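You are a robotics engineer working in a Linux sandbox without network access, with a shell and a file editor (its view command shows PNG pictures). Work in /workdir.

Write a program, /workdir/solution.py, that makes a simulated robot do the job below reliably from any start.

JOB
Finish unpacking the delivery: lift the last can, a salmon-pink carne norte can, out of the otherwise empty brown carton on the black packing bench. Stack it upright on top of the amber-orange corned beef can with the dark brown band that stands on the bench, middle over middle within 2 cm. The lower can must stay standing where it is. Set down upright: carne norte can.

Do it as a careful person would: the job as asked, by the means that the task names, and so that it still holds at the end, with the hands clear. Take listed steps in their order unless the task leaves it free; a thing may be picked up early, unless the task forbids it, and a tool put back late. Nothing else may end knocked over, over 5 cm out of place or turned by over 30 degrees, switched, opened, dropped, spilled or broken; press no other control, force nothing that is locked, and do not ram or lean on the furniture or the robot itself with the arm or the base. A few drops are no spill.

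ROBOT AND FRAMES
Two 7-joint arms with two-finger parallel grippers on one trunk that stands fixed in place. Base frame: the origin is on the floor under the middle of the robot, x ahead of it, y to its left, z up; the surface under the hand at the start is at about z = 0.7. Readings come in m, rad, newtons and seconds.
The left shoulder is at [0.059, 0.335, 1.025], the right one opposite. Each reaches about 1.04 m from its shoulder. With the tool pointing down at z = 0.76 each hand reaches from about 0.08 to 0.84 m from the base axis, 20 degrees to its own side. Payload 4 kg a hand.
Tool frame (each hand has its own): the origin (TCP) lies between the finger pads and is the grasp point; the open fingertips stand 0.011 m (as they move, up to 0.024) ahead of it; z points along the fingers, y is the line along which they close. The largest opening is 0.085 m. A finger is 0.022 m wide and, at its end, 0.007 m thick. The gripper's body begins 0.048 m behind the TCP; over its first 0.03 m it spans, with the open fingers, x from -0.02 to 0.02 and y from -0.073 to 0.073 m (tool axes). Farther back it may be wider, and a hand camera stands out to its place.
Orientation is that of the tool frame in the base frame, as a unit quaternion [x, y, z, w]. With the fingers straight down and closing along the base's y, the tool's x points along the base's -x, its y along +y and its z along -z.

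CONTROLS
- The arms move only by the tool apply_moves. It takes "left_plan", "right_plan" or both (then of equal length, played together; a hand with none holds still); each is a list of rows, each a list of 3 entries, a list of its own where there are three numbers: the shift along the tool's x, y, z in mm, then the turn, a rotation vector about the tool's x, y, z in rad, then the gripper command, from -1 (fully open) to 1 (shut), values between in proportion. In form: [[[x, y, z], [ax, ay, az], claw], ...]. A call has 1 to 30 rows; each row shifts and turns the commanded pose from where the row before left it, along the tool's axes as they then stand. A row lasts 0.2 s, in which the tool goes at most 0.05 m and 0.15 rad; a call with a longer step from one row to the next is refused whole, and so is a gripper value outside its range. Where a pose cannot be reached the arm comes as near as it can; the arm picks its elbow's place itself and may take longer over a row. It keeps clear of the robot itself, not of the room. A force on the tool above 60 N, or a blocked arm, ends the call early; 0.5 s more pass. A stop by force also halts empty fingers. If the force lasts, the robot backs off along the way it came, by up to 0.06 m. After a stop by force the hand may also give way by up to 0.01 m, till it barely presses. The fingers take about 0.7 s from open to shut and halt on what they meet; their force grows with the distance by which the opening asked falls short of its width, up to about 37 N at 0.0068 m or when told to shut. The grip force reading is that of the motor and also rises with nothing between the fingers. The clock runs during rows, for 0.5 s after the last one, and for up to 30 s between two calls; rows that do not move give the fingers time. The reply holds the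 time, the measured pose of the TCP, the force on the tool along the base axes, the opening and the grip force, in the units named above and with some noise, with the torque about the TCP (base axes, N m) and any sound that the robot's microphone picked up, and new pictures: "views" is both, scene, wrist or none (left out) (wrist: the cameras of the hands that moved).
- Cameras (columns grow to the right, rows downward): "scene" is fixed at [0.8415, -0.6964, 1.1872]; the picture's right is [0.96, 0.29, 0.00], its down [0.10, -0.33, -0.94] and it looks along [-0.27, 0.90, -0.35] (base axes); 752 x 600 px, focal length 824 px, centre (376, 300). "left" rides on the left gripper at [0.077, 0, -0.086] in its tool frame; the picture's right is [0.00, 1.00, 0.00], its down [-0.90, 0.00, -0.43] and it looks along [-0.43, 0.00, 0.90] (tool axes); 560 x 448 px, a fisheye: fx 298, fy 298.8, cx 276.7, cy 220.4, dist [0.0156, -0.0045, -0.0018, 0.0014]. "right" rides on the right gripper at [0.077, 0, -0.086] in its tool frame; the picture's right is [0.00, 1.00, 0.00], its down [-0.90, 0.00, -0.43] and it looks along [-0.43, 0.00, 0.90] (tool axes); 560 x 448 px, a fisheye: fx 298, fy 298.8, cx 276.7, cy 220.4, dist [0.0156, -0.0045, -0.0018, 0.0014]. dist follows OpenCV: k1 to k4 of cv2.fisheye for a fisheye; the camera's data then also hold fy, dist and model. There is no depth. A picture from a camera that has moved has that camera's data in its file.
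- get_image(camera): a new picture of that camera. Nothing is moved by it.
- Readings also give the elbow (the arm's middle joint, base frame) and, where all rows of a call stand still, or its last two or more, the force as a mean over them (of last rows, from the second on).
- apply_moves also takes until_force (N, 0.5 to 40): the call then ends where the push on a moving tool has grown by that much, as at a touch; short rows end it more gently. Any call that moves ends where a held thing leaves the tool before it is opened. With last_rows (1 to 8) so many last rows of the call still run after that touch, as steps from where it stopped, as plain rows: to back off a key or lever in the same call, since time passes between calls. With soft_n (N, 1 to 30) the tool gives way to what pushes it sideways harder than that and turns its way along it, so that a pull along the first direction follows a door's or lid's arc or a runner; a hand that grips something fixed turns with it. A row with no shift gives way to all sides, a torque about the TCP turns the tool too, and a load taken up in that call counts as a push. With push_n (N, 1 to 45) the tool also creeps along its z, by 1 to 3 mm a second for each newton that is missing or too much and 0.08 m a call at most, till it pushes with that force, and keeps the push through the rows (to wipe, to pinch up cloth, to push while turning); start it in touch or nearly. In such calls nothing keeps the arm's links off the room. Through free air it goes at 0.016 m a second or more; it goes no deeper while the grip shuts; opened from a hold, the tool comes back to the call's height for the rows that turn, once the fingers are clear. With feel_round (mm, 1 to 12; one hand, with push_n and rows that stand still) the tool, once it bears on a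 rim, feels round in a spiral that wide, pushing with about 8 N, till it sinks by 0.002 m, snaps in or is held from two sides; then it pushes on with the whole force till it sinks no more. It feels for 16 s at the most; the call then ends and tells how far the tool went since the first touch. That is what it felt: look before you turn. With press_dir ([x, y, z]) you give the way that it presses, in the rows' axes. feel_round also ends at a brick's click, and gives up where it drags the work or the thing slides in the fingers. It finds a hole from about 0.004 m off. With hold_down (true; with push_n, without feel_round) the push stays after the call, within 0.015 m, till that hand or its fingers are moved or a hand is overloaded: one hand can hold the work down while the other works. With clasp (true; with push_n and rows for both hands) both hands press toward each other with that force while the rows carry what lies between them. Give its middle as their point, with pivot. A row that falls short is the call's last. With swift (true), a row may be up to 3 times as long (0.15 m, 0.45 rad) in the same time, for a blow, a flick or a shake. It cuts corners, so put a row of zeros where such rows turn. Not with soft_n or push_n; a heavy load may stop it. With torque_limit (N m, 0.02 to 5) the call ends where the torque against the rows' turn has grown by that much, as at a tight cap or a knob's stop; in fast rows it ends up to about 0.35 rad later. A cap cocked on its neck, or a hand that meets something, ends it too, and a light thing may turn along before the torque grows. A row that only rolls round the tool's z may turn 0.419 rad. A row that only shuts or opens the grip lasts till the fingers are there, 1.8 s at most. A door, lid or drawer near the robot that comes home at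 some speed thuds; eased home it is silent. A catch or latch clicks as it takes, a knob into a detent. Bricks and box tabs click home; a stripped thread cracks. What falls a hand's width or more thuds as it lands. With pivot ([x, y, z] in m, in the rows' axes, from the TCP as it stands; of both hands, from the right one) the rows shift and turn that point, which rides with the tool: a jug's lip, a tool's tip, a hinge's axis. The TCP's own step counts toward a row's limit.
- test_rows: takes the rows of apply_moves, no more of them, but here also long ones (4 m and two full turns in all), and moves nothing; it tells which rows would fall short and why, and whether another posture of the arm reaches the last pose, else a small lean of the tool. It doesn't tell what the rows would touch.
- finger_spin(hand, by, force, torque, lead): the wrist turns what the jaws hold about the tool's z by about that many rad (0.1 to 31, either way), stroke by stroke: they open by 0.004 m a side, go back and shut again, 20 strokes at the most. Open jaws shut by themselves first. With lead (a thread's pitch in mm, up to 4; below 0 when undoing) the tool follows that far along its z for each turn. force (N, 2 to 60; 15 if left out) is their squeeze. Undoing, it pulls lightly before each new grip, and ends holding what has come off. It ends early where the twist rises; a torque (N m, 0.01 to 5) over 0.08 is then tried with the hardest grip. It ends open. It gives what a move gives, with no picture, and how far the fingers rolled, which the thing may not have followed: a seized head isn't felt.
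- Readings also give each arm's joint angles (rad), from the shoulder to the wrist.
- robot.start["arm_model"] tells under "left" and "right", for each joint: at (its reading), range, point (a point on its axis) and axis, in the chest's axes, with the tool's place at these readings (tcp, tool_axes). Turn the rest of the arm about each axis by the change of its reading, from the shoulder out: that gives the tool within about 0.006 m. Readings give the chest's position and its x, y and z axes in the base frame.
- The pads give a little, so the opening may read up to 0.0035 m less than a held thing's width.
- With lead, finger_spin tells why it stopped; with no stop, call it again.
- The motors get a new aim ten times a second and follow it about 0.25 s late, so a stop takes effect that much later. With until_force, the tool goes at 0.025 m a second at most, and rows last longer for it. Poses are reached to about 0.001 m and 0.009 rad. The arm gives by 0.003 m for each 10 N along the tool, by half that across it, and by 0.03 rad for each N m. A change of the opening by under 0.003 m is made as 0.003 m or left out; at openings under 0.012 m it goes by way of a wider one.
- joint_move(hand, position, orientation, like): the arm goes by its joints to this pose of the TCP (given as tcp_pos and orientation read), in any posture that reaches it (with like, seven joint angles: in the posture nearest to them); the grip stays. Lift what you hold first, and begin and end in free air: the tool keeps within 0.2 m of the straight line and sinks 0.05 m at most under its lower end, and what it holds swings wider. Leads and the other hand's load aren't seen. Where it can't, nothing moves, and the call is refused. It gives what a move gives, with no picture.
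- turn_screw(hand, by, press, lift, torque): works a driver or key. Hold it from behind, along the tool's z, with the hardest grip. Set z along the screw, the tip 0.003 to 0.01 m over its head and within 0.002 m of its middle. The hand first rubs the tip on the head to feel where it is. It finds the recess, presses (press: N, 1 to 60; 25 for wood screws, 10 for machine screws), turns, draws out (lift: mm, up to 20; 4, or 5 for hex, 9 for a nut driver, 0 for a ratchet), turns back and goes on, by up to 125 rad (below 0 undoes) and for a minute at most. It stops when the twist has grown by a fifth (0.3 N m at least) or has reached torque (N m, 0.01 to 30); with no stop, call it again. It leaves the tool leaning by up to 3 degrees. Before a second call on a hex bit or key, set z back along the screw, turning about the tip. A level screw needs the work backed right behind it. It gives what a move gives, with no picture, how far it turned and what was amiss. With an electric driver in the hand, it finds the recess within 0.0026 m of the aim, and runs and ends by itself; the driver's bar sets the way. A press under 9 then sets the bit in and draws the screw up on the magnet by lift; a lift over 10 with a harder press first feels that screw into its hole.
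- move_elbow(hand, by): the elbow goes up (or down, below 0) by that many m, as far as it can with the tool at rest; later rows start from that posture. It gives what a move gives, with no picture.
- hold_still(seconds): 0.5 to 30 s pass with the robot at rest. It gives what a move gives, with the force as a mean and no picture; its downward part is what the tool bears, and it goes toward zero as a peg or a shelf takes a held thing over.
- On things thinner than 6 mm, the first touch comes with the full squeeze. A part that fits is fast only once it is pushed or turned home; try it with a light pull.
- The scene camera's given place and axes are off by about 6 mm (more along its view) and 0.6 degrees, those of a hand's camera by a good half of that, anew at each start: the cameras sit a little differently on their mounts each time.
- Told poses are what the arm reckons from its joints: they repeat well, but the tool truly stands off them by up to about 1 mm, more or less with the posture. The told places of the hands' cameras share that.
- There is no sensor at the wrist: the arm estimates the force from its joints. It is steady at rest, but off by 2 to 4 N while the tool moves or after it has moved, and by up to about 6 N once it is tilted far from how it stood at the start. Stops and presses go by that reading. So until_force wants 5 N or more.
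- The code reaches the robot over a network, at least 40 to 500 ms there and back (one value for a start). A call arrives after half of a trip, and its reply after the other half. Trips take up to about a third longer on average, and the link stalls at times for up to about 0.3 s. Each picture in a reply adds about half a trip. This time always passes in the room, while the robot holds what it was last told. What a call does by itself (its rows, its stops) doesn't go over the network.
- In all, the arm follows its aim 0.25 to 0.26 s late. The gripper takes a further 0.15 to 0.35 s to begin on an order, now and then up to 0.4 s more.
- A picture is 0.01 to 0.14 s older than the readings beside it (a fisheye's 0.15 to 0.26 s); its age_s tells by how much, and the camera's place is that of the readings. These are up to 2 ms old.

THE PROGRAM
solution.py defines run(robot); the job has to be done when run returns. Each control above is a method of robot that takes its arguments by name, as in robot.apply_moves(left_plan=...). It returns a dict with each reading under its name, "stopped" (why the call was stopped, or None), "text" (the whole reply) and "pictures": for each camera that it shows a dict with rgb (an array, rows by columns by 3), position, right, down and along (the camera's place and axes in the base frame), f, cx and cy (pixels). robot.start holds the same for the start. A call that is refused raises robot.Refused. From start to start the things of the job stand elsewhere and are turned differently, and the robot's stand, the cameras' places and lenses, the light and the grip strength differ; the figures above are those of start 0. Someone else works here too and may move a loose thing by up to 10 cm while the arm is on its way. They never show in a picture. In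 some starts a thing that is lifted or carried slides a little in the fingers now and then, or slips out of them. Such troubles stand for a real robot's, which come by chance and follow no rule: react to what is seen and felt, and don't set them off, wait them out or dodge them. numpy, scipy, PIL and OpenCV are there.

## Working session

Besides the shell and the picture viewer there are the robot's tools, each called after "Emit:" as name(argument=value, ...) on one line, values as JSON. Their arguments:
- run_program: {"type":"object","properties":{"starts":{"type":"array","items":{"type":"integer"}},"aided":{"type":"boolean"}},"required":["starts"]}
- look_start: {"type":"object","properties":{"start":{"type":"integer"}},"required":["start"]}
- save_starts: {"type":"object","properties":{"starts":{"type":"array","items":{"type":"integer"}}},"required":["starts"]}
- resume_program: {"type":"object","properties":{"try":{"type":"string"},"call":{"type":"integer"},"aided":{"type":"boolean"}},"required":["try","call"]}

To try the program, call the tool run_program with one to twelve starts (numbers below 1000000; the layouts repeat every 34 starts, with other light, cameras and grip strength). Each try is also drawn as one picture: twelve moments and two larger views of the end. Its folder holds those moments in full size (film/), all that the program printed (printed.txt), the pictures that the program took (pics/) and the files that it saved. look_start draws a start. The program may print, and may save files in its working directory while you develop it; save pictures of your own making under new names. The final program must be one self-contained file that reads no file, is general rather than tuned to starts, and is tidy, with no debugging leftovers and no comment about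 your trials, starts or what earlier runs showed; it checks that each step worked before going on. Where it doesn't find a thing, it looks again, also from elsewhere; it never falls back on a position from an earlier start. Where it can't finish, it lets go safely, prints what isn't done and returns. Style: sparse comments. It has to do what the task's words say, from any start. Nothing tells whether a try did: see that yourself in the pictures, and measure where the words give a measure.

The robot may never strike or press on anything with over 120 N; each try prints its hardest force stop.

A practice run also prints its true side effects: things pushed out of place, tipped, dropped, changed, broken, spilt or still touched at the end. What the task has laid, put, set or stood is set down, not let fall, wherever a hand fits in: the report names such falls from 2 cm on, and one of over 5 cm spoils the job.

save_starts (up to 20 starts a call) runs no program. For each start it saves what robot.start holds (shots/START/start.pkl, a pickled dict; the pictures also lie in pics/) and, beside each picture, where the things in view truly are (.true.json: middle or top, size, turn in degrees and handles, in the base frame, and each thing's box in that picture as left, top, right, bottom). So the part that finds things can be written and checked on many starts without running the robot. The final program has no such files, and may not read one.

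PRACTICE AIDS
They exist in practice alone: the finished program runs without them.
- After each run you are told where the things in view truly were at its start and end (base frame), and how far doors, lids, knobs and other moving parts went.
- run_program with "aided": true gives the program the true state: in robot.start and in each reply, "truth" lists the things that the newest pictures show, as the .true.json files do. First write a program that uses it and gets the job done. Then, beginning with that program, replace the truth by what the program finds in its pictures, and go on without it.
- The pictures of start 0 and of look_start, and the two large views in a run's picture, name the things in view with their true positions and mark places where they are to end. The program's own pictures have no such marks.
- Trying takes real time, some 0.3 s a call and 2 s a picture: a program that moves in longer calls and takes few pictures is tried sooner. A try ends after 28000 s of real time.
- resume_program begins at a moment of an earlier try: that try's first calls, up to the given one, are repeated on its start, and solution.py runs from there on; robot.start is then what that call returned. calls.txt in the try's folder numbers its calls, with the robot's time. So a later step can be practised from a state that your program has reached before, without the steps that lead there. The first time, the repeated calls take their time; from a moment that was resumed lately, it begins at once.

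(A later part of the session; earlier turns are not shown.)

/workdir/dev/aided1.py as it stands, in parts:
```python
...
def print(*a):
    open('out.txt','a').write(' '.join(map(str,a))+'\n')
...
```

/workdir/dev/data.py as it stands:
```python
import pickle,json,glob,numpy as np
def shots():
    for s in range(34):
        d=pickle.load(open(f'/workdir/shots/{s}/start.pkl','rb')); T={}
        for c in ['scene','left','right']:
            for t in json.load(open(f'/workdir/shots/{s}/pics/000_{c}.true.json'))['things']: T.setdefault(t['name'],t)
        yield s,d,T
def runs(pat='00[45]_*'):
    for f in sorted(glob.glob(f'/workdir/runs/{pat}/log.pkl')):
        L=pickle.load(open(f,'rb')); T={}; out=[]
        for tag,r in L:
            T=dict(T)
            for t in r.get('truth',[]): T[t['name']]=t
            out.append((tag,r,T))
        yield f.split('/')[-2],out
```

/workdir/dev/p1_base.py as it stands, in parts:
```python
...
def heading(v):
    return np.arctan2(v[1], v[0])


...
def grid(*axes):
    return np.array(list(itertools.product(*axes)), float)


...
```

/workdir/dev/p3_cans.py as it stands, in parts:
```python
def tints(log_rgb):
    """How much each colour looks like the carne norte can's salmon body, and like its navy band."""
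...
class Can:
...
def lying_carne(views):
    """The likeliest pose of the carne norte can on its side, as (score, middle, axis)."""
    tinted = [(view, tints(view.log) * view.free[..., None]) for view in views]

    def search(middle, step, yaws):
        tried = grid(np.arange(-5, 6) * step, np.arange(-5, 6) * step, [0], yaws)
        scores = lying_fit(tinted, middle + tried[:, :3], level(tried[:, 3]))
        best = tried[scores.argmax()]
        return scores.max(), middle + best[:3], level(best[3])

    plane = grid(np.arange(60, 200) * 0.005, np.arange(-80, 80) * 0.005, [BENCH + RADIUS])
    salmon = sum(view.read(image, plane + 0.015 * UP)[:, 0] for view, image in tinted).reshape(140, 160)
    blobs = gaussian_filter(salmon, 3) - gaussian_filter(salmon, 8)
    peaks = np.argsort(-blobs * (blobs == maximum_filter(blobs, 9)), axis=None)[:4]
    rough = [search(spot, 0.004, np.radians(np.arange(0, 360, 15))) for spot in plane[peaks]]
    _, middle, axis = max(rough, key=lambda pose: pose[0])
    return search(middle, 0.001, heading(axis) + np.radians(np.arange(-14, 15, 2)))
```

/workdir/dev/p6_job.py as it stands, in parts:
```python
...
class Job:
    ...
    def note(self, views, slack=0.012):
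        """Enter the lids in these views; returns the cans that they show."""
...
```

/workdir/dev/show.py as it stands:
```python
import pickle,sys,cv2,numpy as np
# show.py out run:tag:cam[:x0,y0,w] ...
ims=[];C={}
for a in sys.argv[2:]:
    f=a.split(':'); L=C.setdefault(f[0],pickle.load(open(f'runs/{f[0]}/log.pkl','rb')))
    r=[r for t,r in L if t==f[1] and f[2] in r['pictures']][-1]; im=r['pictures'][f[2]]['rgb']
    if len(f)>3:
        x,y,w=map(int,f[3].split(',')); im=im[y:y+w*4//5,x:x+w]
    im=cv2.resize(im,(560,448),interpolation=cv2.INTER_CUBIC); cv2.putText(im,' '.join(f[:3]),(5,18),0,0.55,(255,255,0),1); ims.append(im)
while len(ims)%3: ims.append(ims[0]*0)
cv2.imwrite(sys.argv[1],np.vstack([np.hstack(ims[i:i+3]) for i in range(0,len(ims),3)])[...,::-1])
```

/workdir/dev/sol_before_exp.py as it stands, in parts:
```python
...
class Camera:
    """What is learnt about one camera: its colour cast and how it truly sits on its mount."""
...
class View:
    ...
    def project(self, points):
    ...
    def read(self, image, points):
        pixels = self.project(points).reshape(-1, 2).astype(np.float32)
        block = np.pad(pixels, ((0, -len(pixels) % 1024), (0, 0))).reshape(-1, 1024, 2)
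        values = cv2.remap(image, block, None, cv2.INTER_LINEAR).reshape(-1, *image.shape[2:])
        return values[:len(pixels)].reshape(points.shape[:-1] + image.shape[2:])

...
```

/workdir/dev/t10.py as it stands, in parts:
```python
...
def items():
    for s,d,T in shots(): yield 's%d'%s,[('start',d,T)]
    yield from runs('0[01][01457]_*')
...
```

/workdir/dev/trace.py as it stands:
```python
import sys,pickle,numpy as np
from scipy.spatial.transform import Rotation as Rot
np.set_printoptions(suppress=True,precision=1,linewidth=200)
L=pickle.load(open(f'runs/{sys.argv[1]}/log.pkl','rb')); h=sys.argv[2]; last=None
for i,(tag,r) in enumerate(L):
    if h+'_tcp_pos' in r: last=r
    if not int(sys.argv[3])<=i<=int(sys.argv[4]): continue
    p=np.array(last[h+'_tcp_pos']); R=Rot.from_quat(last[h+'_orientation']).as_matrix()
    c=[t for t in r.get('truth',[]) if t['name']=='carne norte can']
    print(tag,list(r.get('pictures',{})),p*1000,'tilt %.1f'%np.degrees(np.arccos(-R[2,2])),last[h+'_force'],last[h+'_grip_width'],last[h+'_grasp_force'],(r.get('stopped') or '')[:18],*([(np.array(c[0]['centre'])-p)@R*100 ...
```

Emit:
run_program(starts=[15,20,18], aided=true)

```text
start 15: the program ran to its end; ended at 243 s after 87 calls; force stops 0; side effects: can top tipped; carton was pushed out of place; carton near flap was changed; carton far flap was changed; can top was dropped, not set down; picture: runs/013_start15/film.png
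truly, at the start (base frame, m): carne norte can middle [0.883, 0.008, 0.748], turned -90.0 degrees; corned beef can middle [0.641, 0.03, 0.744], turned 85.0 degrees; tomato sardine can middle [0.56, -0.13, 0.744], turned -90.0 degrees; corn chip bag middle [0.698, 0.395, 0.887], turned 101.0 degrees; corn chip bag middle [0.696, 0.405, 0.846], turned 90.0 degrees; cheese puff bag middle [0.681, 0.488, 0.877], turned -97.0 degrees; snack carton right flap middle [0.762, 0.256, 0.843], turned to 184.0 degrees (shut 0.0, open 130.0); can carton front flap middle [0.744, 0.0, 0.833], turned to 252.0 degrees (shut 0.0, open 130.0); cracker bag middle [0.713, 0.42, 0.813], turned -76.0 degrees; snack carton front flap middle [0.616, 0.493, 0.792], turned to 250.0 degrees (shut 0.0, open 130.0); can carton left flap middle [0.838, 0.198, 0.904], turned to 118.0 degrees (shut 0.0, open 130.0); can carton right flap middle [0.867, -0.183, 0.838], turned to 232.0 degrees (shut 0.0, open 130.0); choco bite bag middle [0.714, 0.353, 0.751], turned -82.0 degrees; choco bite bag middle [0.843, 0.355, 0.876], turned -107.0 degrees; wafer bag middle [0.684, 0.594, 0.896], turned -101.0 degrees; cheese puff bag middle [0.815, 0.396, 0.846], turned 85.0 degrees
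truly, at the end (base frame, m): carne norte can middle [0.713, -0.016, 0.727], turned 104.0 degrees; corned beef can middle [0.641, 0.03, 0.744], turned 85.0 degrees; snack carton right flap middle [0.762, 0.256, 0.843], turned to 184.0 degrees (shut 0.0, open 130.0); corn chip bag middle [0.698, 0.395, 0.887], turned 101.0 degrees; can carton front flap middle [0.782, -0.004, 0.918], turned to 166.2 degrees (shut 0.0, open 130.0); can carton left flap middle [0.895, 0.202, 0.917], turned to 118.0 degrees (shut 0.0, open 130.0); corn chip bag middle [0.696, 0.405, 0.846], turned 90.0 degrees; choco bite bag middle [0.843, 0.355, 0.876], turned -107.0 degrees; cheese puff bag middle [0.815, 0.396, 0.846], turned 85.0 degrees; cheese puff bag middle [0.681, 0.488, 0.877], turned -97.0 degrees; cracker bag middle [0.713, 0.42, 0.813], turned -76.0 degrees; tomato sardine can middle [0.56, -0.13, 0.744], turned -90.0 degrees; choco bite bag middle [0.824, 0.467, 0.912], turned 128.0 degrees; large tuna can middle [1.018, 0.187, 1.037], turned -24.0 degrees; mackerel can middle [1.018, 0.243, 1.03], turned -42.0 degrees; choco bite bag middle [0.714, 0.353, 0.751], turned -82.0 degrees
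truly, parts that move: snack carton right flap turns from 0 (shut) to 130 (open) degrees: 184 at the start, 184 to 184 on the way, 184 at the end; can carton front flap turns from 0 (shut) to 130 (open) degrees: 252 at the start, 166.2 to 254.9 on the way, 166.2 at the end; snack carton front flap turns from 0 (shut) to 130 (open) degrees: 250 at the start, 250 to 250 on the way, 250 at the end; can carton left flap turns from 0 (shut) to 130 (open) degrees: 118 at the start, 118 to 118 on the way, 118 at the end; can carton right flap turns from 0 (shut) to 130 (open) degrees: 232 at the start, 232 to 232 on the way, 232 at the end; can carton back flap turns from 0 (shut) to 130 (open) degrees: 106 at the start, 75.4 to 106 on the way, 75.4 at the end
Not done: the carne norte can is not stacked, as no hand can get at it.

start 20: the program ran to its end; ended at 581 s after 195 calls; force stops 0; side effects: can top tipped; snack carton right flap was changed; can top was dropped, not set down; picture: runs/013_start20/film.png
truly, at the start (base frame, m): carne norte can middle [0.883, -0.042, 0.748], turned -90.0 degrees; corned beef can middle [0.651, -0.184, 0.744], turned -125.0 degrees; tomato sardine can middle [0.56, -0.18, 0.744], turned -90.0 degrees; can carton right flap middle [0.867, -0.233, 0.838], turned to 232.0 degrees (shut 0.0, open 130.0); corn chip bag middle [0.698, 0.345, 0.887], turned 101.0 degrees; can carton front flap middle [0.744, -0.05, 0.833], turned to 252.0 degrees (shut 0.0, open 130.0); snack carton right flap middle [0.762, 0.206, 0.843], turned to 184.0 degrees (shut 0.0, open 130.0); corn chip bag middle [0.696, 0.355, 0.846], turned 90.0 degrees; can carton left flap middle [0.838, 0.148, 0.904], turned to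 118.0 degrees (shut 0.0, open 130.0); cheese puff bag middle [0.681, 0.438, 0.877], turned -97.0 degrees; cracker bag middle [0.713, 0.37, 0.813], turned -76.0 degrees; choco bite bag middle [0.714, 0.303, 0.751], turned -82.0 degrees; snack carton front flap middle [0.616, 0.443, 0.792], turned to 250.0 degrees (shut 0.0, open 130.0)
truly, at the end (base frame, m): carne norte can middle [0.377, 0.065, 0.727], turned 92.0 degrees; corned beef can middle [0.651, -0.184, 0.744], turned -125.0 degrees; cheese puff bag middle [0.682, 0.437, 0.877], turned -97.0 degrees; corn chip bag middle [0.7, 0.343, 0.887], turned 101.0 degrees; wafer bag middle [0.684, 0.543, 0.896], turned -102.0 degrees; corn chip bag middle [0.697, 0.354, 0.845], turned 90.0 degrees; snack carton front flap middle [0.617, 0.443, 0.792], turned to 250.0 degrees (shut 0.0, open 130.0); milk candy bag middle [0.699, 0.552, 0.863], turned -14.0 degrees; cracker bag middle [0.714, 0.37, 0.813], turned -76.0 degrees; choco bite bag middle [0.824, 0.417, 0.911], turned 128.0 degrees; mackerel can middle [0.515, 0.49, 0.744], turned -71.0 degrees; prawn cracker bag middle [0.716, 0.535, 0.803], turned 104.0 degrees; cheese puff bag middle [0.816, 0.345, 0.845], turned 86.0 degrees; tomato sardine can middle [0.56, -0.18, 0.744], turned -90.0 degrees; choco bite bag middle [0.841, 0.434, 0.856], turned 88.0 degrees; choco bite bag middle [0.844, 0.305, 0.876], turned -106.0 degrees
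truly, parts that move: can carton right flap turns from 0 (shut) to 130 (open) degrees: 232 at the start, 232 to 232 on the way, 232 at the end; can carton front flap turns from 0 (shut) to 130 (open) degrees: 252 at the start, 252 to 252 on the way, 252 at the end; snack carton right flap turns from 0 (shut) to 130 (open) degrees: 184 at the start, 184 to 247.9 on the way, 247.9 at the end; can carton left flap turns from 0 (shut) to 130 (open) degrees: 118 at the start, 116.1 to 118 on the way, 116.1 at the end; snack carton front flap turns from 0 (shut) to 130 (open) degrees: 250 at the start, 250 to 250 on the way, 250 at the end; can carton back flap turns from 0 (shut) to 130 (open) degrees: 106 at the start, 106 to 106 on the way, 106 at the end
Not done: the carne norte can is not stacked, as every attempt to bring it over failed.

start 18: the program ran to its end; ended at 71 s after 30 calls; force stops 0; side effects: carton was pushed out of place; picture: runs/013_start18/film.png
truly, at the start (base frame, m): carne norte can middle [0.883, 0.008, 0.748], turned -90.0 degrees; corned beef can middle [0.478, 0.076, 0.744], turned -173.0 degrees; corn chip bag middle [0.698, 0.395, 0.887], turned 101.0 degrees; tomato sardine can middle [0.56, -0.13, 0.744], turned -90.0 degrees; corn chip bag middle [0.696, 0.405, 0.846], turned 90.0 degrees; snack carton right flap middle [0.762, 0.256, 0.843], turned to 184.0 degrees (shut 0.0, open 130.0); cheese puff bag middle [0.681, 0.488, 0.877], turned -97.0 degrees; cracker bag middle [0.713, 0.421, 0.813], turned -76.0 degrees; choco bite bag middle [0.714, 0.353, 0.751], turned -82.0 degrees; can carton front flap middle [0.744, 0.001, 0.833], turned to 252.0 degrees (shut 0.0, open 130.0); snack carton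 front flap middle [0.616, 0.493, 0.792], turned to 250.0 degrees (shut 0.0, open 130.0); can carton left flap middle [0.838, 0.199, 0.904], turned to 118.0 degrees (shut 0.0, open 130.0); choco bite bag middle [0.843, 0.356, 0.876], turned -107.0 degrees; cheese puff bag middle [0.815, 0.396, 0.846], turned 85.0 degrees; mackerel can middle [0.515, 0.54, 0.744], turned -71.0 degrees; can carton right flap middle [0.867, -0.182, 0.838], turned to 232.0 degrees (shut 0.0, open 130.0)
truly, at the end (base frame, m): carne norte can middle [0.749, -0.014, 0.748], turned -88.0 degrees; corned beef can middle [0.478, 0.076, 0.744], turned -173.0 degrees; can carton left flap middle [0.766, 0.181, 0.904], turned to 118.2 degrees (shut 0.0, open 130.0); snack carton right flap middle [0.762, 0.256, 0.843], turned to 184.0 degrees (shut 0.0, open 130.0); corn chip bag middle [0.698, 0.395, 0.887], turned 101.0 degrees; can carton right flap middle [0.823, -0.197, 0.838], turned to 232.1 degrees (shut 0.0, open 130.0); can carton front flap middle [0.688, -0.024, 0.833], turned to 252.9 degrees (shut 0.0, open 130.0); corn chip bag middle [0.696, 0.405, 0.846], turned 90.0 degrees; choco bite bag middle [0.843, 0.356, 0.876], turned -107.0 degrees; can carton back flap middle [0.887, 0.019, 0.915], turned to 110.0 degrees (shut 0.0, open 130.0); cheese puff bag middle [0.815, 0.396, 0.846], turned 85.0 degrees; cheese puff bag middle [0.681, 0.488, 0.877], turned -97.0 degrees; cracker bag middle [0.713, 0.421, 0.813], turned -76.0 degrees; tomato sardine can middle [0.56, -0.13, 0.744], turned -90.0 degrees; choco bite bag middle [0.824, 0.468, 0.912], turned 128.0 degrees; large tuna can middle [1.018, 0.187, 1.037], turned -24.0 degrees
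truly, parts that move: snack carton right flap turns from 0 (shut) to 130 (open) degrees: 184 at the start, 184 to 184 on the way, 184 at the end; can carton front flap turns from 0 (shut) to 130 (open) degrees: 252 at the start, 252 to 252.9 on the way, 252.9 at the end; snack carton front flap turns from 0 (shut) to 130 (open) degrees: 250 at the start, 250 to 250 on the way, 250 at the end; can carton left flap turns from 0 (shut) to 130 (open) degrees: 118 at the start, 118 to 118.2 on the way, 118.2 at the end; can carton right flap turns from 0 (shut) to 130 (open) degrees: 232 at the start, 232 to 232.1 on the way, 232.1 at the end; can carton back flap turns from 0 (shut) to 130 (open) degrees: 106 at the start, 106 to 110 on the way, 110 at the end
Not done: the carne norte can is not stacked, as no hand can get at it.
```

```bash
cd /workdir; for s in 18 15 20; do echo == $s; grep -v -E "plan_grip|approach True" runs/013_start$s/out.txt | sed -e 's/\[\[0\..*|/|/' -e 's/  */ /g' -e 's/ b \[.*//' | cut -c1-250 | head -44; done
```

```text
== 18
 11 24s survey [ 0.8 0.7 -0.2] [ 0.3 0.8 -0.1] 0.36 | [883 8 748] t0
 19 46s take True [0.6 0. 0. ] [ 0. -0.1 0.2] 0.0528 | [883 9 748] t0
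 stop in stack call 20 stopped in row 10 (left hand): the held thing left the tool; the commanded pose is now the measured one [0.8732, 0.0134, 0.897] [0.5006, -0.3997, 1.1192] [-2.5, -0.3, 0.2] [-0.3, -0.1, 1.3]
 DROPPED [717 -21 755] t24
 23 57s stack False | [717 -21 755] t24
 30 71s survey [0.8 0.3 0.1] [ 0.1 1.2 -0.2] 0.38 | [749 -14 748] t0
== 15
 10 25s survey [-0.2 -0.2 0.1] [-0.7 -0.2 -0.1] 0.35 | [883 8 748] t0
 18 47s take True [-1.2 -0.2 -0. ] [ 0.1 -0. -0. ] 0.0528 | [883 8 748] t0
 DROPPED [748 -61 727] t90
 22 59s stack False | [748 -61 727] t90
 29 71s survey 'FALLEN' [ 1. 0. -0.7] [1. 0. 0.] [-1. -0.7 0.1] 0.34 | [748 -61 727] t90
 29 71s plan_rescue 'left' [732.3 -61. 733.3] 0 41 | [748 -61 727] t90
 33 91s lower True | [748 -61 727] t90
 34 94s plan_rest 'left' [492.3 73.5 733.4] -90 42 | [748 -58 726] t90
 stop in lower call 38 stopped in row 7 (left hand): the force on the tool changed by as much as was asked; the commanded pose now lies on the row's line, as far along as the tool got [0.4931, 0.072, 0.7337] [0.5011, -0.4006, 1.1192] [-0.9, -0.8, 0.2
 38 111s lower False | [493 59 727] t90
 40 116s rescue None | [501 59 727] t90
 51 137s survey 'FALLEN' [-1. -2. -0.7] [-0. -1. 0.] [-1. -0.7 0.1] 0.34 | [501 59 727] t90
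 51 137s plan_rescue 'right' [500. 42.3 729.3] -90 -36 | [501 59 727] t90
 55 160s lower True | [501 59 727] t90
 56 162s plan_rest 'right' [488.9 60.3 761.3] -20 54 | [501 59 727] t90
 stop in lower call 59 stopped in row 30 (right hand): the force on the tool changed by as much as was asked; the commanded pose now lies on the row's line, as far along as the tool got [0.5004, 0.3997, 1.1189] [0.489, 0.0612, 0.7622] [-1.0, -0.3, -0
 59 178s lower False | [492 60 744] t0
 61 182s rescue None | [492 60 744] t0
 68 197s survey [-1.3 -0.9 0.3] [-1. -0.7 -0. ] 0.34 | [492 60 744] t0
 76 220s take True [-1.3 -0.4 0.1] [-0.2 -0. -0.2] 0.0528 | [492 60 744] t0
 DROPPED [713 -16 727] t90
 80 230s stack False | [713 -16 727] t90
 87 242s survey 'FALLEN' [ 1. 1. -0.7] [1. 0.2 0. ] [-1.1 -0.5 0. ] 0.34 | [713 -16 727] t90
== 20
 10 30s survey [ 1. -0.6 -0.1] [ 0.8 -0.8 -0.2] 0.34 | [883 -42 748] t0
 18 53s take True [ 0.6 -0.6 -0.1] [ 0.4 0. -1.2] 0.0527 | [883 -42 748] t0
 DROPPED [517 62 727] t90
 22 66s stack False | [517 62 727] t90
 29 78s survey 'FALLEN' [25. 6. -0.7] [1. 0.2 0. ] [ 0.7 -0.9 -0.1] 0.37 | [517 62 727] t90
 29 78s plan_rescue 'left' [554.3 70.4 729.3] 11 -30 | [517 62 727] t90
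 short in rescue 30 [('left', array([4.1, 8.9, 4. ]), [0.237, 1.004, -0.506, 0.459, 0.122, 2.054, -0.735]), ('right', array([14.4, 23.1, -2.5]), [0.066, 0.091, 0.471, 1.66, -0.476, 1.133, 1.075])] about the tool's z of: [3.84, -2.443] right joints al
 30 86s rescue None | [517 62 727] t90
 short in survey 31 [('left', array([ -0.2, 0.8, -12.7]), [0.246, 0.969, -0.424, 0.468, 0.047, 2.047, -0.719])] ] right_elbow: [0.1032, -0.333, 1.443] left joints allow a turn about the tool's z of: [3.84, -2.443] chest position: [0.0, 0.0, 1.0247] c
 36 96s survey 'FALLEN' [ 0. 1. -0.7] [-1. -0.2 0. ] [ 0.7 -0.8 -0.1] 0.37 | [517 62 727] t90
 36 96s plan_rescue 'left' [502.7 59.7 729.3] 13 36 | [517 62 727] t90
 40 117s lower True | [517 62 727] t90
 41 119s plan_rest 'left' [503.7 71.2 760.7] 40 -54 | [517 62 726] t90
 stop in rescue call 42 stopped in row 12 (left hand): the held thing left the tool; the commanded pose is now the measured one [0.4997, 0.0571, 0.8837] [0.499, -0.3997, 1.1186] [-2.1, -1.0, 0.2] [1.2, -1.1, -1.1]
 stop in lower call 44 stopped in row 21 (left hand): the force on the tool changed by as much as was asked; the commanded pose now lies on the row's line, as far along as the tool got [0.5027, 0.0705, 0.8107] [0.499, -0.3997, 1.1186] [-1.1, -2.9, 3.
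 44 131s lower False | [496 51 744] t180
 46 136s rescue None | [496 51 744] t180
 57 155s survey 'FALLEN' [ 1.1 -2.7 -0. ] [-0. -0. -1.] [ 0.8 -0.8 -0.1] 0.4 | [496 51 744] t180
 57 155s plan_rescue 'right' [497.1 48.3 761.6] 45 54 | [496 51 744] t180
 60 176s lower True | [496 51 744] t180
 61 179s plan_rest 'right' [517.8 40.8 727.4] -20 -36 | [497 51 744] t180
 stop in lower call 64 stopped in row 17 (right hand): the held thing left the tool; the commanded pose is now the measured one [0.4996, 0.4, 1.1201] [0.5177, 0.0414, 0.8449] [-1.7, -1.4, 0.3] [-0.2, -0.9, 4.0]
 64 190s lower False | [427 73 728] t88
 66 196s rescue None | [425 73 727] t90
 short in top 67 [('right', array([ 8.1, 4.9, -42.6]), [0.386, 1.199, -0.625, 0.284, 0.031, 2.063, -1.079])] lder); short by 0.015 m and 0.0 rad) right joints allow a turn about the tool's z of: [2.094, -4.189] chest position: [0.0, 0.0, 1.0247] ches
 short in survey 69 [('right', array([ 15.8, 7.2, -61.8]), [0.372, 1.169, -0.628, 0.323, 0.023, 2.049, -1.086])] lder); short by 0.013 m and 0.0 rad) right joints allow a turn about the tool's z of: [2.094, -4.189] chest position: [0.0, 0.0, 1.0247] 
 77 215s survey 'FALLEN' [ 1. 4. -0.7] [-0.9 0.5 0. ] [ 0.9 -0.9 -0.1] 0.39 | [425 73 727] t90
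 77 215s plan_rescue 'right' [415.9 82.2 729.3] -27 27 | [425 73 727] t90
 81 238s lower True | [425 73 727] t90
 82 240s plan_rest 'right' [483.2 64.6 757.5] -50 -63 | [426 75 726] t90
 stop in rescue call 83 stopped in row 5 (right hand): the held thing left the tool; the commanded pose is now the measured one [0.4987, 0.3994, 1.1208] [0.4131, 0.0815, 0.7904] [-2.0, -1.4, 1.5] [2.8, -0.9, -1.1]
 83 242s rescue None | [427 70 727] t90
103 284s survey 'FALLEN' [-1. 1. -0.7] [-0.8 0.5 0. ] [ 1. -0.8 -0.1] 0.44 | [427 70 727] t90
103 284s plan_rescue 'right' [417.4 76.4 729.3] -32 24 | [427 70 727] t90
107 312s lower True | [427 70 727] t90
108 315s plan_rest 'right' [485.2 64.6 756. ] -50 -66 | [427 71 726] t90
 stop in lower call 111 stopped in row 30 (right hand): the force on the tool changed by as much as was asked; the commanded pose now lies on the row's line, as far along as the tool got [0.4999, 0.4, 1.1203] [0.4847, 0.0648, 0.7576] [-1.7, -2.4, 0.4
111 329s lower False | [483 67 744] t1
113 334s rescue None | [483 68 744] t0
120 348s survey [ 0.6 -2.7 0.1] [ 1. -0.8 -0.1] 0.38 | [483 68 744] t0
128 372s take True [ 1. -0.2 -0.1] [ 0.1 -0.1 0.3] 0.0531 | [483 67 744] t0
 DROPPED [634 140 727] t90
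132 383s stack False | [634 140 727] t90
139 395s survey 'FALLEN' [ 3. 1. -0.7] [0.9 0.4 0. ] [ 1. -0.9 -0.1] 0.37 | [634 140 727] t90
```

```bash
cd /workdir; python dev/trace.py 013_start20 left 41 44; python dev/trace.py 013_start20 right 61 65;  python dev/trace.py 013_start20 right 82 84; python - <<'E'
import pickle,glob
for f in sorted(glob.glob('/workdir/runs/0*/log.pkl')):
    L=pickle.load(open(f,'rb')); t0=None
    for tag,r in L:
        if 'left_grip_width' in r and tag.startswith('move'):
            h=min(['left','right'],key=lambda h:r[h+'_grip_width'])
            if 'left the tool' in (r.get('stopped') or ''): print(f.split('/')[-2],tag,r[h+'_grip_width'],r[h+'_grasp_force'],r.get('sound'),round(r['clock'],1))
E
python dev/show.py dev/m0.png 013_start20:survey27:left 013_start20:survey28:right 013_start20:survey29:scene 013_start15:survey27:left 013_start15:survey85:left 013_start15:survey87:scene
```

```text
move41 [] [501.   58.  729.8] tilt 36.0 [-1.3, -0.5, 5.4] 0.0525 38.5  [11.1 -0.4 12.8] 90
move42 [] [499.7  57.1 883.7] tilt 36.2 [-2.1, -1.0, 0.2] 0.0344 1.9 stopped in row 12  [-86.6   4.7 109.8] 180
move43 [] [504.1  71.1 901. ] tilt 53.9 [0.3, -1.6, 2.6] 0.0 31.3  [115.6  10.3 107.9] 180
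move44 [] [502.7  70.5 810.7] tilt 54.0 [-1.1, -2.9, 3.3] 0.0 29.3 stopped in row 21  [43.5 10.6 53.5] 180
move61 [] [495.4  48.4 762. ] tilt 53.8 [0.1, -1.1, 2.9] 0.0525 38.8  [-12.8  -0.7  13. ] 180
move62 [] [495.4  47.1 921.5] tilt 53.8 [0.5, -1.6, -3.3] 0.0525 38.9  [-13.5  -0.2  12.9] 180
move63 [] [517.7  40.5 921.4] tilt 36.1 [-0.4, -0.5, 1.5] 0.0525 38.2  [-12.5  -0.4  13.3] 90
move64 [] [517.7  41.4 844.9] tilt 36.2 [-0.2, -0.9, 4.0] 0.0416 0.0 stopped in row 17  [ -8.5   1.1 151.1] 88
move65 [] [517.8  41.5 845. ] tilt 36.1 [-0.2, -0.7, 3.8] 0.0752 0.0  [ -9.6   2.2 153.1] 90
move82 [] [413.3  81.8 729.6] tilt 26.6 [2.3, 0.5, 0.0] 0.0525 37.7  [11.3  0.2  9.7] 90
move83 [] [413.1  81.5 790.4] tilt 26.6 [2.8, -0.9, -1.1] 0.0 26.2 stopped in row 5 ( [-12.6   3.7  64.6] 90
move84 [] [ 412.5   82.2 1020.1] tilt 26.7 [1.6, -0.6, -0.4] 0.0 29.9  [-115.1    3.6  270.2] 90Traceback (most recent call last):
  File "<stdin>", line 4, in <module>
ValueError: too many values to unpack (expected 2)
```

View /workdir/dev/m0.png

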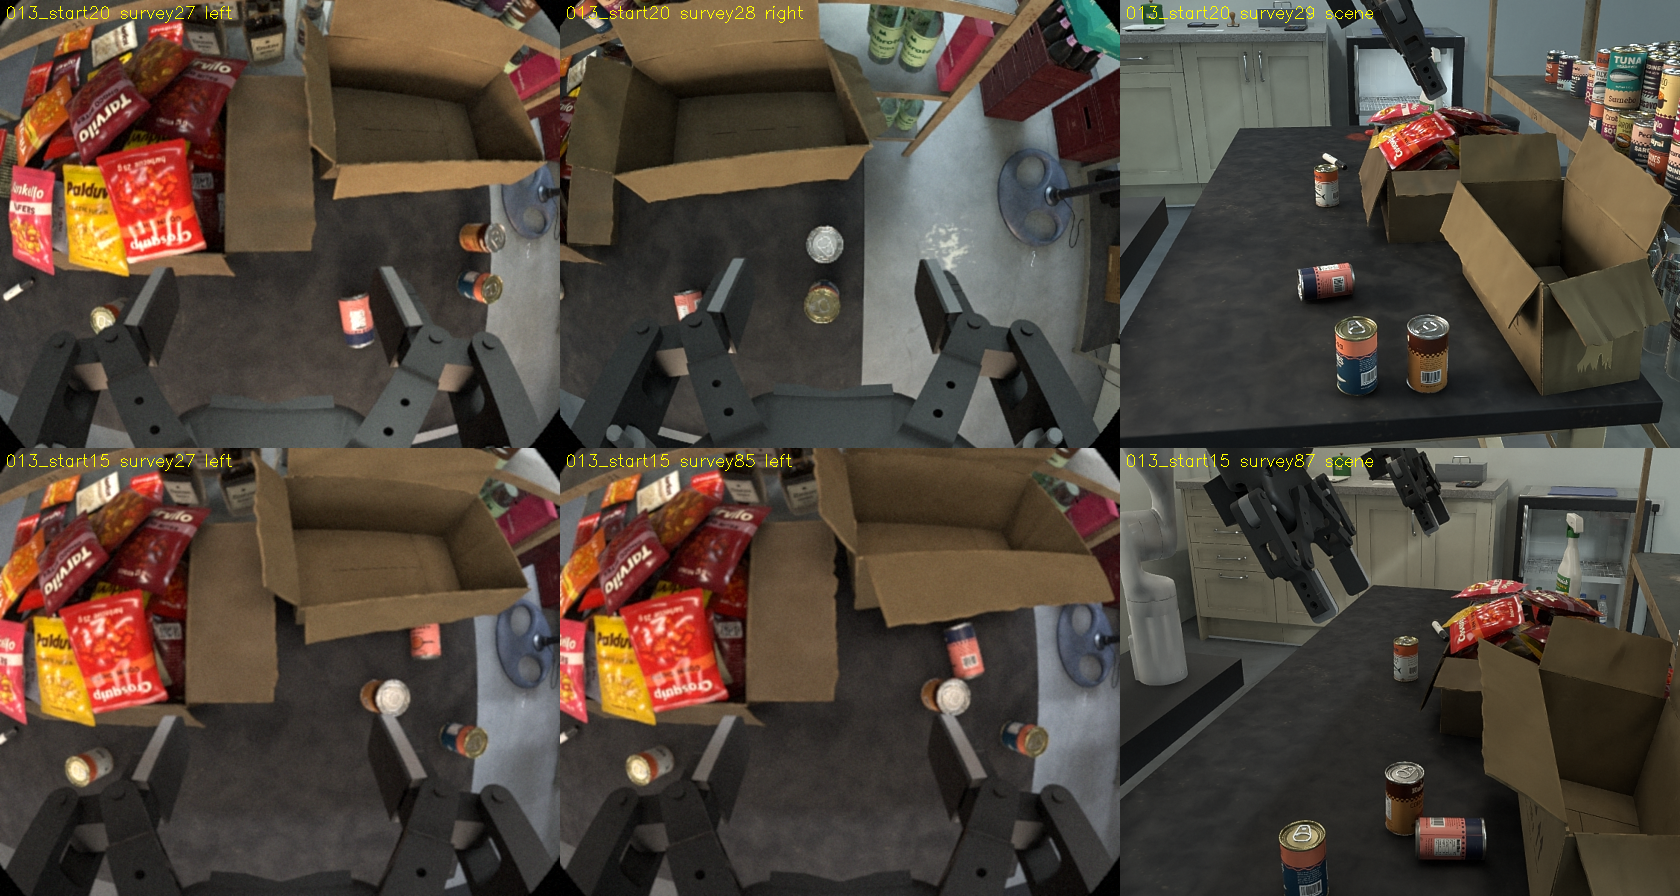

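```bash
cd /workdir; cat > dev/t16.py <<'E'
import sys,time,types; sys.path.insert(0,'dev')
from data import *
exec(''.join(open(f).read() for f in sorted(glob.glob('dev/p[1-6]_*.py'))))
np.set_printoptions(suppress=True,precision=1,linewidth=200)
out=[]
for n,L in runs(sys.argv[1]):
    if not any(T['carne norte can']['tilt']==90 for _,_,T in L if 'carne norte can' in T): continue
    job=Job(types.SimpleNamespace(start=L[0][1])); cams=job.rig.cameras; last={}; views=[]; prev=None
    for tag,r,T in L:
        last={**last,**r}
        for c,p in r.get('pictures',{}).items():
            if not tag.startswith(('start','top','survey')): continue
            v=View(c,p,last,cams[c]); views.append(v)
            if len(views)<12: job.note([v],0.03 if len(views)<6 else 0.018)
            t=T.get('carne norte can')
            if c=='scene' and tag!='start' and t['tilt']==90:
                out.append((n,tag,t,[(u.name,u.lens,u.camera,u.free,u.camera.gain) for u in views[-3:]]))
pickle.dump([(n,tag,t,[(a,b,vars(c),d) for a,b,c,d,e in vs]) for n,tag,t,vs in out],open('dev/lying_%s.pkl'%sys.argv[2],'wb')); print(len(out))
E
cat > dev/t17.py <<'E'
import sys,glob,pickle
exec(''.join(open(f).read() for f in sorted(glob.glob('dev/p[1-3]_*.py'))))
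np.set_printoptions(suppress=True,precision=0,linewidth=200)
def mk(name,lens,c,free):
    cam=Camera(); vars(cam).update(c)
    class V(View):
        def unhidden(s,*a): return free
    return V(name,lens,None,cam)
for f in sorted(glob.glob('dev/lying_%s.pkl'%sys.argv[1])):
  for n,tag,t,vs in pickle.load(open(f,'rb')):
    vs=[mk(*v) for v in vs]; row=[]
    for sub in (vs[:2],vs):
        s,m,a=lying_carne(sub); row+=['%.2f'%s,(m-t['centre'])[:2]*1000,'%4.0f'%np.degrees(heading(a)),'|']
    print(n,tag,t['centre'][:2],*row)
E
python dev/t16.py '01[13]_*' a; python dev/t17.py a
```

```text
25
011_start1 survey37 [0.724, 0.018] 1.09 [-1.  1.]  159 | 1.02 [-1.  1.]  159 |
011_start1 survey41 [0.724, 0.018] 1.06 [-2.  1.]  159 | 1.01 [-2.  1.]  159 |
011_start1 survey45 [0.724, 0.018] 1.04 [-2.  1.]  161 | 1.00 [-2.  1.]  161 |
011_start1 survey49 [0.724, 0.018] 0.91 [-2.  0.]  161 | 0.92 [-3.  0.]  159 |
011_start18 survey22 [0.577, 0.117] 0.96 [-3.  2.]  131 | 1.01 [-3.  2.]  131 |
011_start18 survey26 [0.577, 0.117] 1.07 [-2.  2.]  129 | 1.06 [-2.  2.]  129 |
011_start18 survey30 [0.577, 0.117] 0.88 [-2. -0.]  131 | 0.95 [-3.  2.]  131 |
011_start18 survey34 [0.577, 0.117] 0.94 [-1.  1.]  131 | 1.00 [-1.  2.]  129 |
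013_start15 survey29 [0.748, -0.061] 0.85 [1. 1.]    0 | 0.92 [1. 0.]    0 |
013_start15 survey47 [0.501, 0.059] 0.40 [22. 10.]   17 | 0.59 [-1. -2.]  -90 |
013_start15 survey51 [0.501, 0.059] 1.02 [-1. -2.]  -90 | 1.02 [-1. -2.]  -90 |
013_start15 survey87 [0.713, -0.016] 1.06 [2. 1.]   13 | 1.06 [1. 1.]   13 |
013_start20 survey29 [0.517, 0.062] 0.53 [26.  6.]   11 | 0.58 [26.  6.]   11 |
013_start20 survey36 [0.517, 0.062] 0.49 [0. 2.] -169 | 0.65 [3. 2.] -172 |
013_start20 survey73 [0.425, 0.073] 0.29 [ 128. -246.]   94 | 0.38 [25. -7.]  -19 |
013_start20 survey77 [0.425, 0.073] 0.56 [0. 4.]  153 | 0.87 [0. 0.]  163 |
013_start20 survey91 [0.427, 0.07] 0.27 [ 136. -241.]   75 | 0.50 [1. 4.]  146 |
013_start20 survey95 [0.427, 0.07] 0.35 [ 8. 13.]  134 | 0.75 [0. 1.]  150 |
013_start20 survey99 [0.427, 0.07] 0.26 [ 548. -486.] -155 | 0.27 [ 133. -249.]  -98 |
013_start20 survey103 [0.427, 0.07] 0.81 [-1.  0.]  150 | 0.88 [-1.  0.]  150 |
013_start20 survey139 [0.634, 0.14] 0.91 [3. 0.]   22 | 0.96 [ 4. -1.]   21 |
013_start20 survey176 [0.361, 0.064] 0.28 [ 192. -238.]   92 | 0.40 [0. 4.] -174 |
013_start20 survey180 [0.361, 0.064] 0.33 [ 559. -442.]  120 | 0.68 [0. 2.] -174 |
013_start20 survey184 [0.361, 0.064] 0.28 [ 613. -478.] -179 | 0.28 [ 199. -243.]  -98 |
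013_start20 survey188 [0.361, 0.064] 0.90 [-2.  0.] -174 | 0.95 [-2.  1.] -174 |
```

```bash
cd /workdir; cat > dev/t18.py <<'E'
import sys,glob,pickle
exec(''.join(open(f).read() for f in sorted(glob.glob('dev/p[1-3]_*.py'))))
def mk(name,lens,c,free):
    cam=Camera(); vars(cam).update(c)
    class V(View):
        def unhidden(s,*a): return free
    return V(name,lens,None,cam)
rows=[]
for n,tag,t,vs in pickle.load(open('dev/lying_a.pkl','rb')):
    if (n[-2:],tag) not in [('20','survey29'),('18','survey22'),('15','survey51')]: continue
    row=[]
    for v in vs:
        v=mk(*v); u,w=v.project(np.array(t['centre'])).astype(int); h=45 if v.name!='scene' else 60
        T=tints(v.log)*v.free[...,None]
        for im in (v.rgb,255*np.dstack([T[...,0],0.2*(1-v.free),T[...,1]])):
            row.append(cv2.resize(np.clip(im[w-h:w+h,u-h:u+h],0,255).astype(np.uint8),(200,200)))
    rows.append(np.hstack(row))
cv2.imwrite('dev/m0.png',np.vstack(rows)[...,::-1])
E
python dev/t18.py
```

```text
(no output)
```

View /workdir/dev/m0.png

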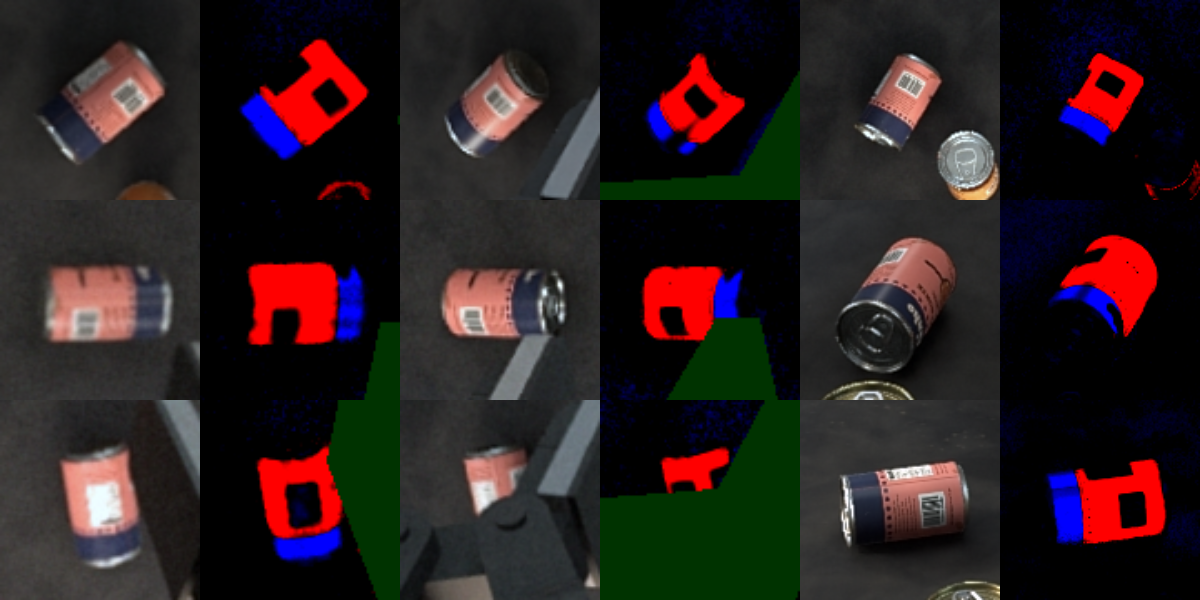

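```bash
cd /workdir; cat > dev/ed.py <<'E'
s=name=None
def edit(f):
    global s,name
    if name: open(name,'w').write(s)
    name=f
    if f: s=open(f).read()
def rep(a,b):
    global s
    assert s.count(a)==1,(s.count(a),a)
    s=s.replace(a,b)
def span(a,b,new):
    global s
    i=s.index(a); j=s.index(b,i); s=s[:i]+new+s[j:]
E
python - <<'E'
exec(open('dev/ed.py').read())
edit('dev/p3_cans.py')
rep("grid(np.arange(-5, 6) * step, np.arange(-5, 6) * step, [0], yaws)","grid(np.arange(-8, 9) * step, np.arange(-8, 9) * step, [0], yaws)")
rep("search(spot, 0.004,","search(spot, 0.005,")
edit(None)
E
python dev/t17.py a | grep start20 | cut -c13-; sed -n '/def floor_under/,$p' dev/p4_carton.py | head -30
```

```text
survey29 [0.517, 0.062] 0.70 [0. 1.] -167 | 0.82 [0. 0.] -167 |
survey36 [0.517, 0.062] 0.49 [1. 2.] -170 | 0.68 [1. 1.] -169 |
survey73 [0.425, 0.073] 0.27 [ 140. -244.]   73 | 0.53 [1. 1.]  163 |
survey77 [0.425, 0.073] 0.71 [0. 0.]  163 | 0.87 [0. 0.]  163 |
survey91 [0.427, 0.07] 0.27 [ 25. -11.]  -32 | 0.50 [1. 4.]  146 |
survey95 [0.427, 0.07] 0.60 [0. 2.]  150 | 0.75 [0. 1.]  150 |
survey99 [0.427, 0.07] 0.26 [ 548. -486.] -155 | 0.27 [ 144. -247.]  -80 |
survey103 [0.427, 0.07] 0.81 [-1. -0.]  150 | 0.88 [-1.  0.]  150 |
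survey139 [0.634, 0.14] 0.91 [3. 0.]   21 | 0.96 [ 4. -1.]   21 |
survey176 [0.361, 0.064] 0.25 [ 205. -236.]   71 | 0.40 [0. 4.] -174 |
survey180 [0.361, 0.064] 0.33 [ 559. -442.]  120 | 0.68 [0. 2.] -174 |
survey184 [0.361, 0.064] 0.29 [395. 310.] -115 | 0.28 [ 210. -242.]  -80 |
survey188 [0.361, 0.064] 0.90 [-2.  0.] -174 | 0.95 [-2.  1.] -174 |
    def floor_under(self, point):
        return self.FLOOR[0, 2] * self.contains(point)

    def boxes(self):
        """Walls and standing flaps, thickened outward, as (middle, axes, half sizes)."""
        rim, floor = (c @ self.axes.T + self.middle for c in (self.RIM, self.FLOOR))
        faces = [(i, (floor[i] + floor[(i + 1) % 4]) / 2) for i in range(4)]
        faces += [(i, self.axes @ self.FLAP_TIPS[i].mean(0) + self.middle) for i in (2, 3)]
        boxes = []
        for i, far in faces:
            a, b = rim[i], rim[(i + 1) % 4]
            along, out = unit(b - a), unit(np.cross(b - a, far - a))
            across = np.cross(out, along)
            out *= np.sign(out @ np.cross(along, UP))
            half = np.array([apart(a, b) / 2, (far - a) @ across / 2, 0.016])
            boxes.append(((a + b) / 2 + across * half[1] + 0.014 * out, np.column_stack([along, across, out]), half))
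        return boxes
```

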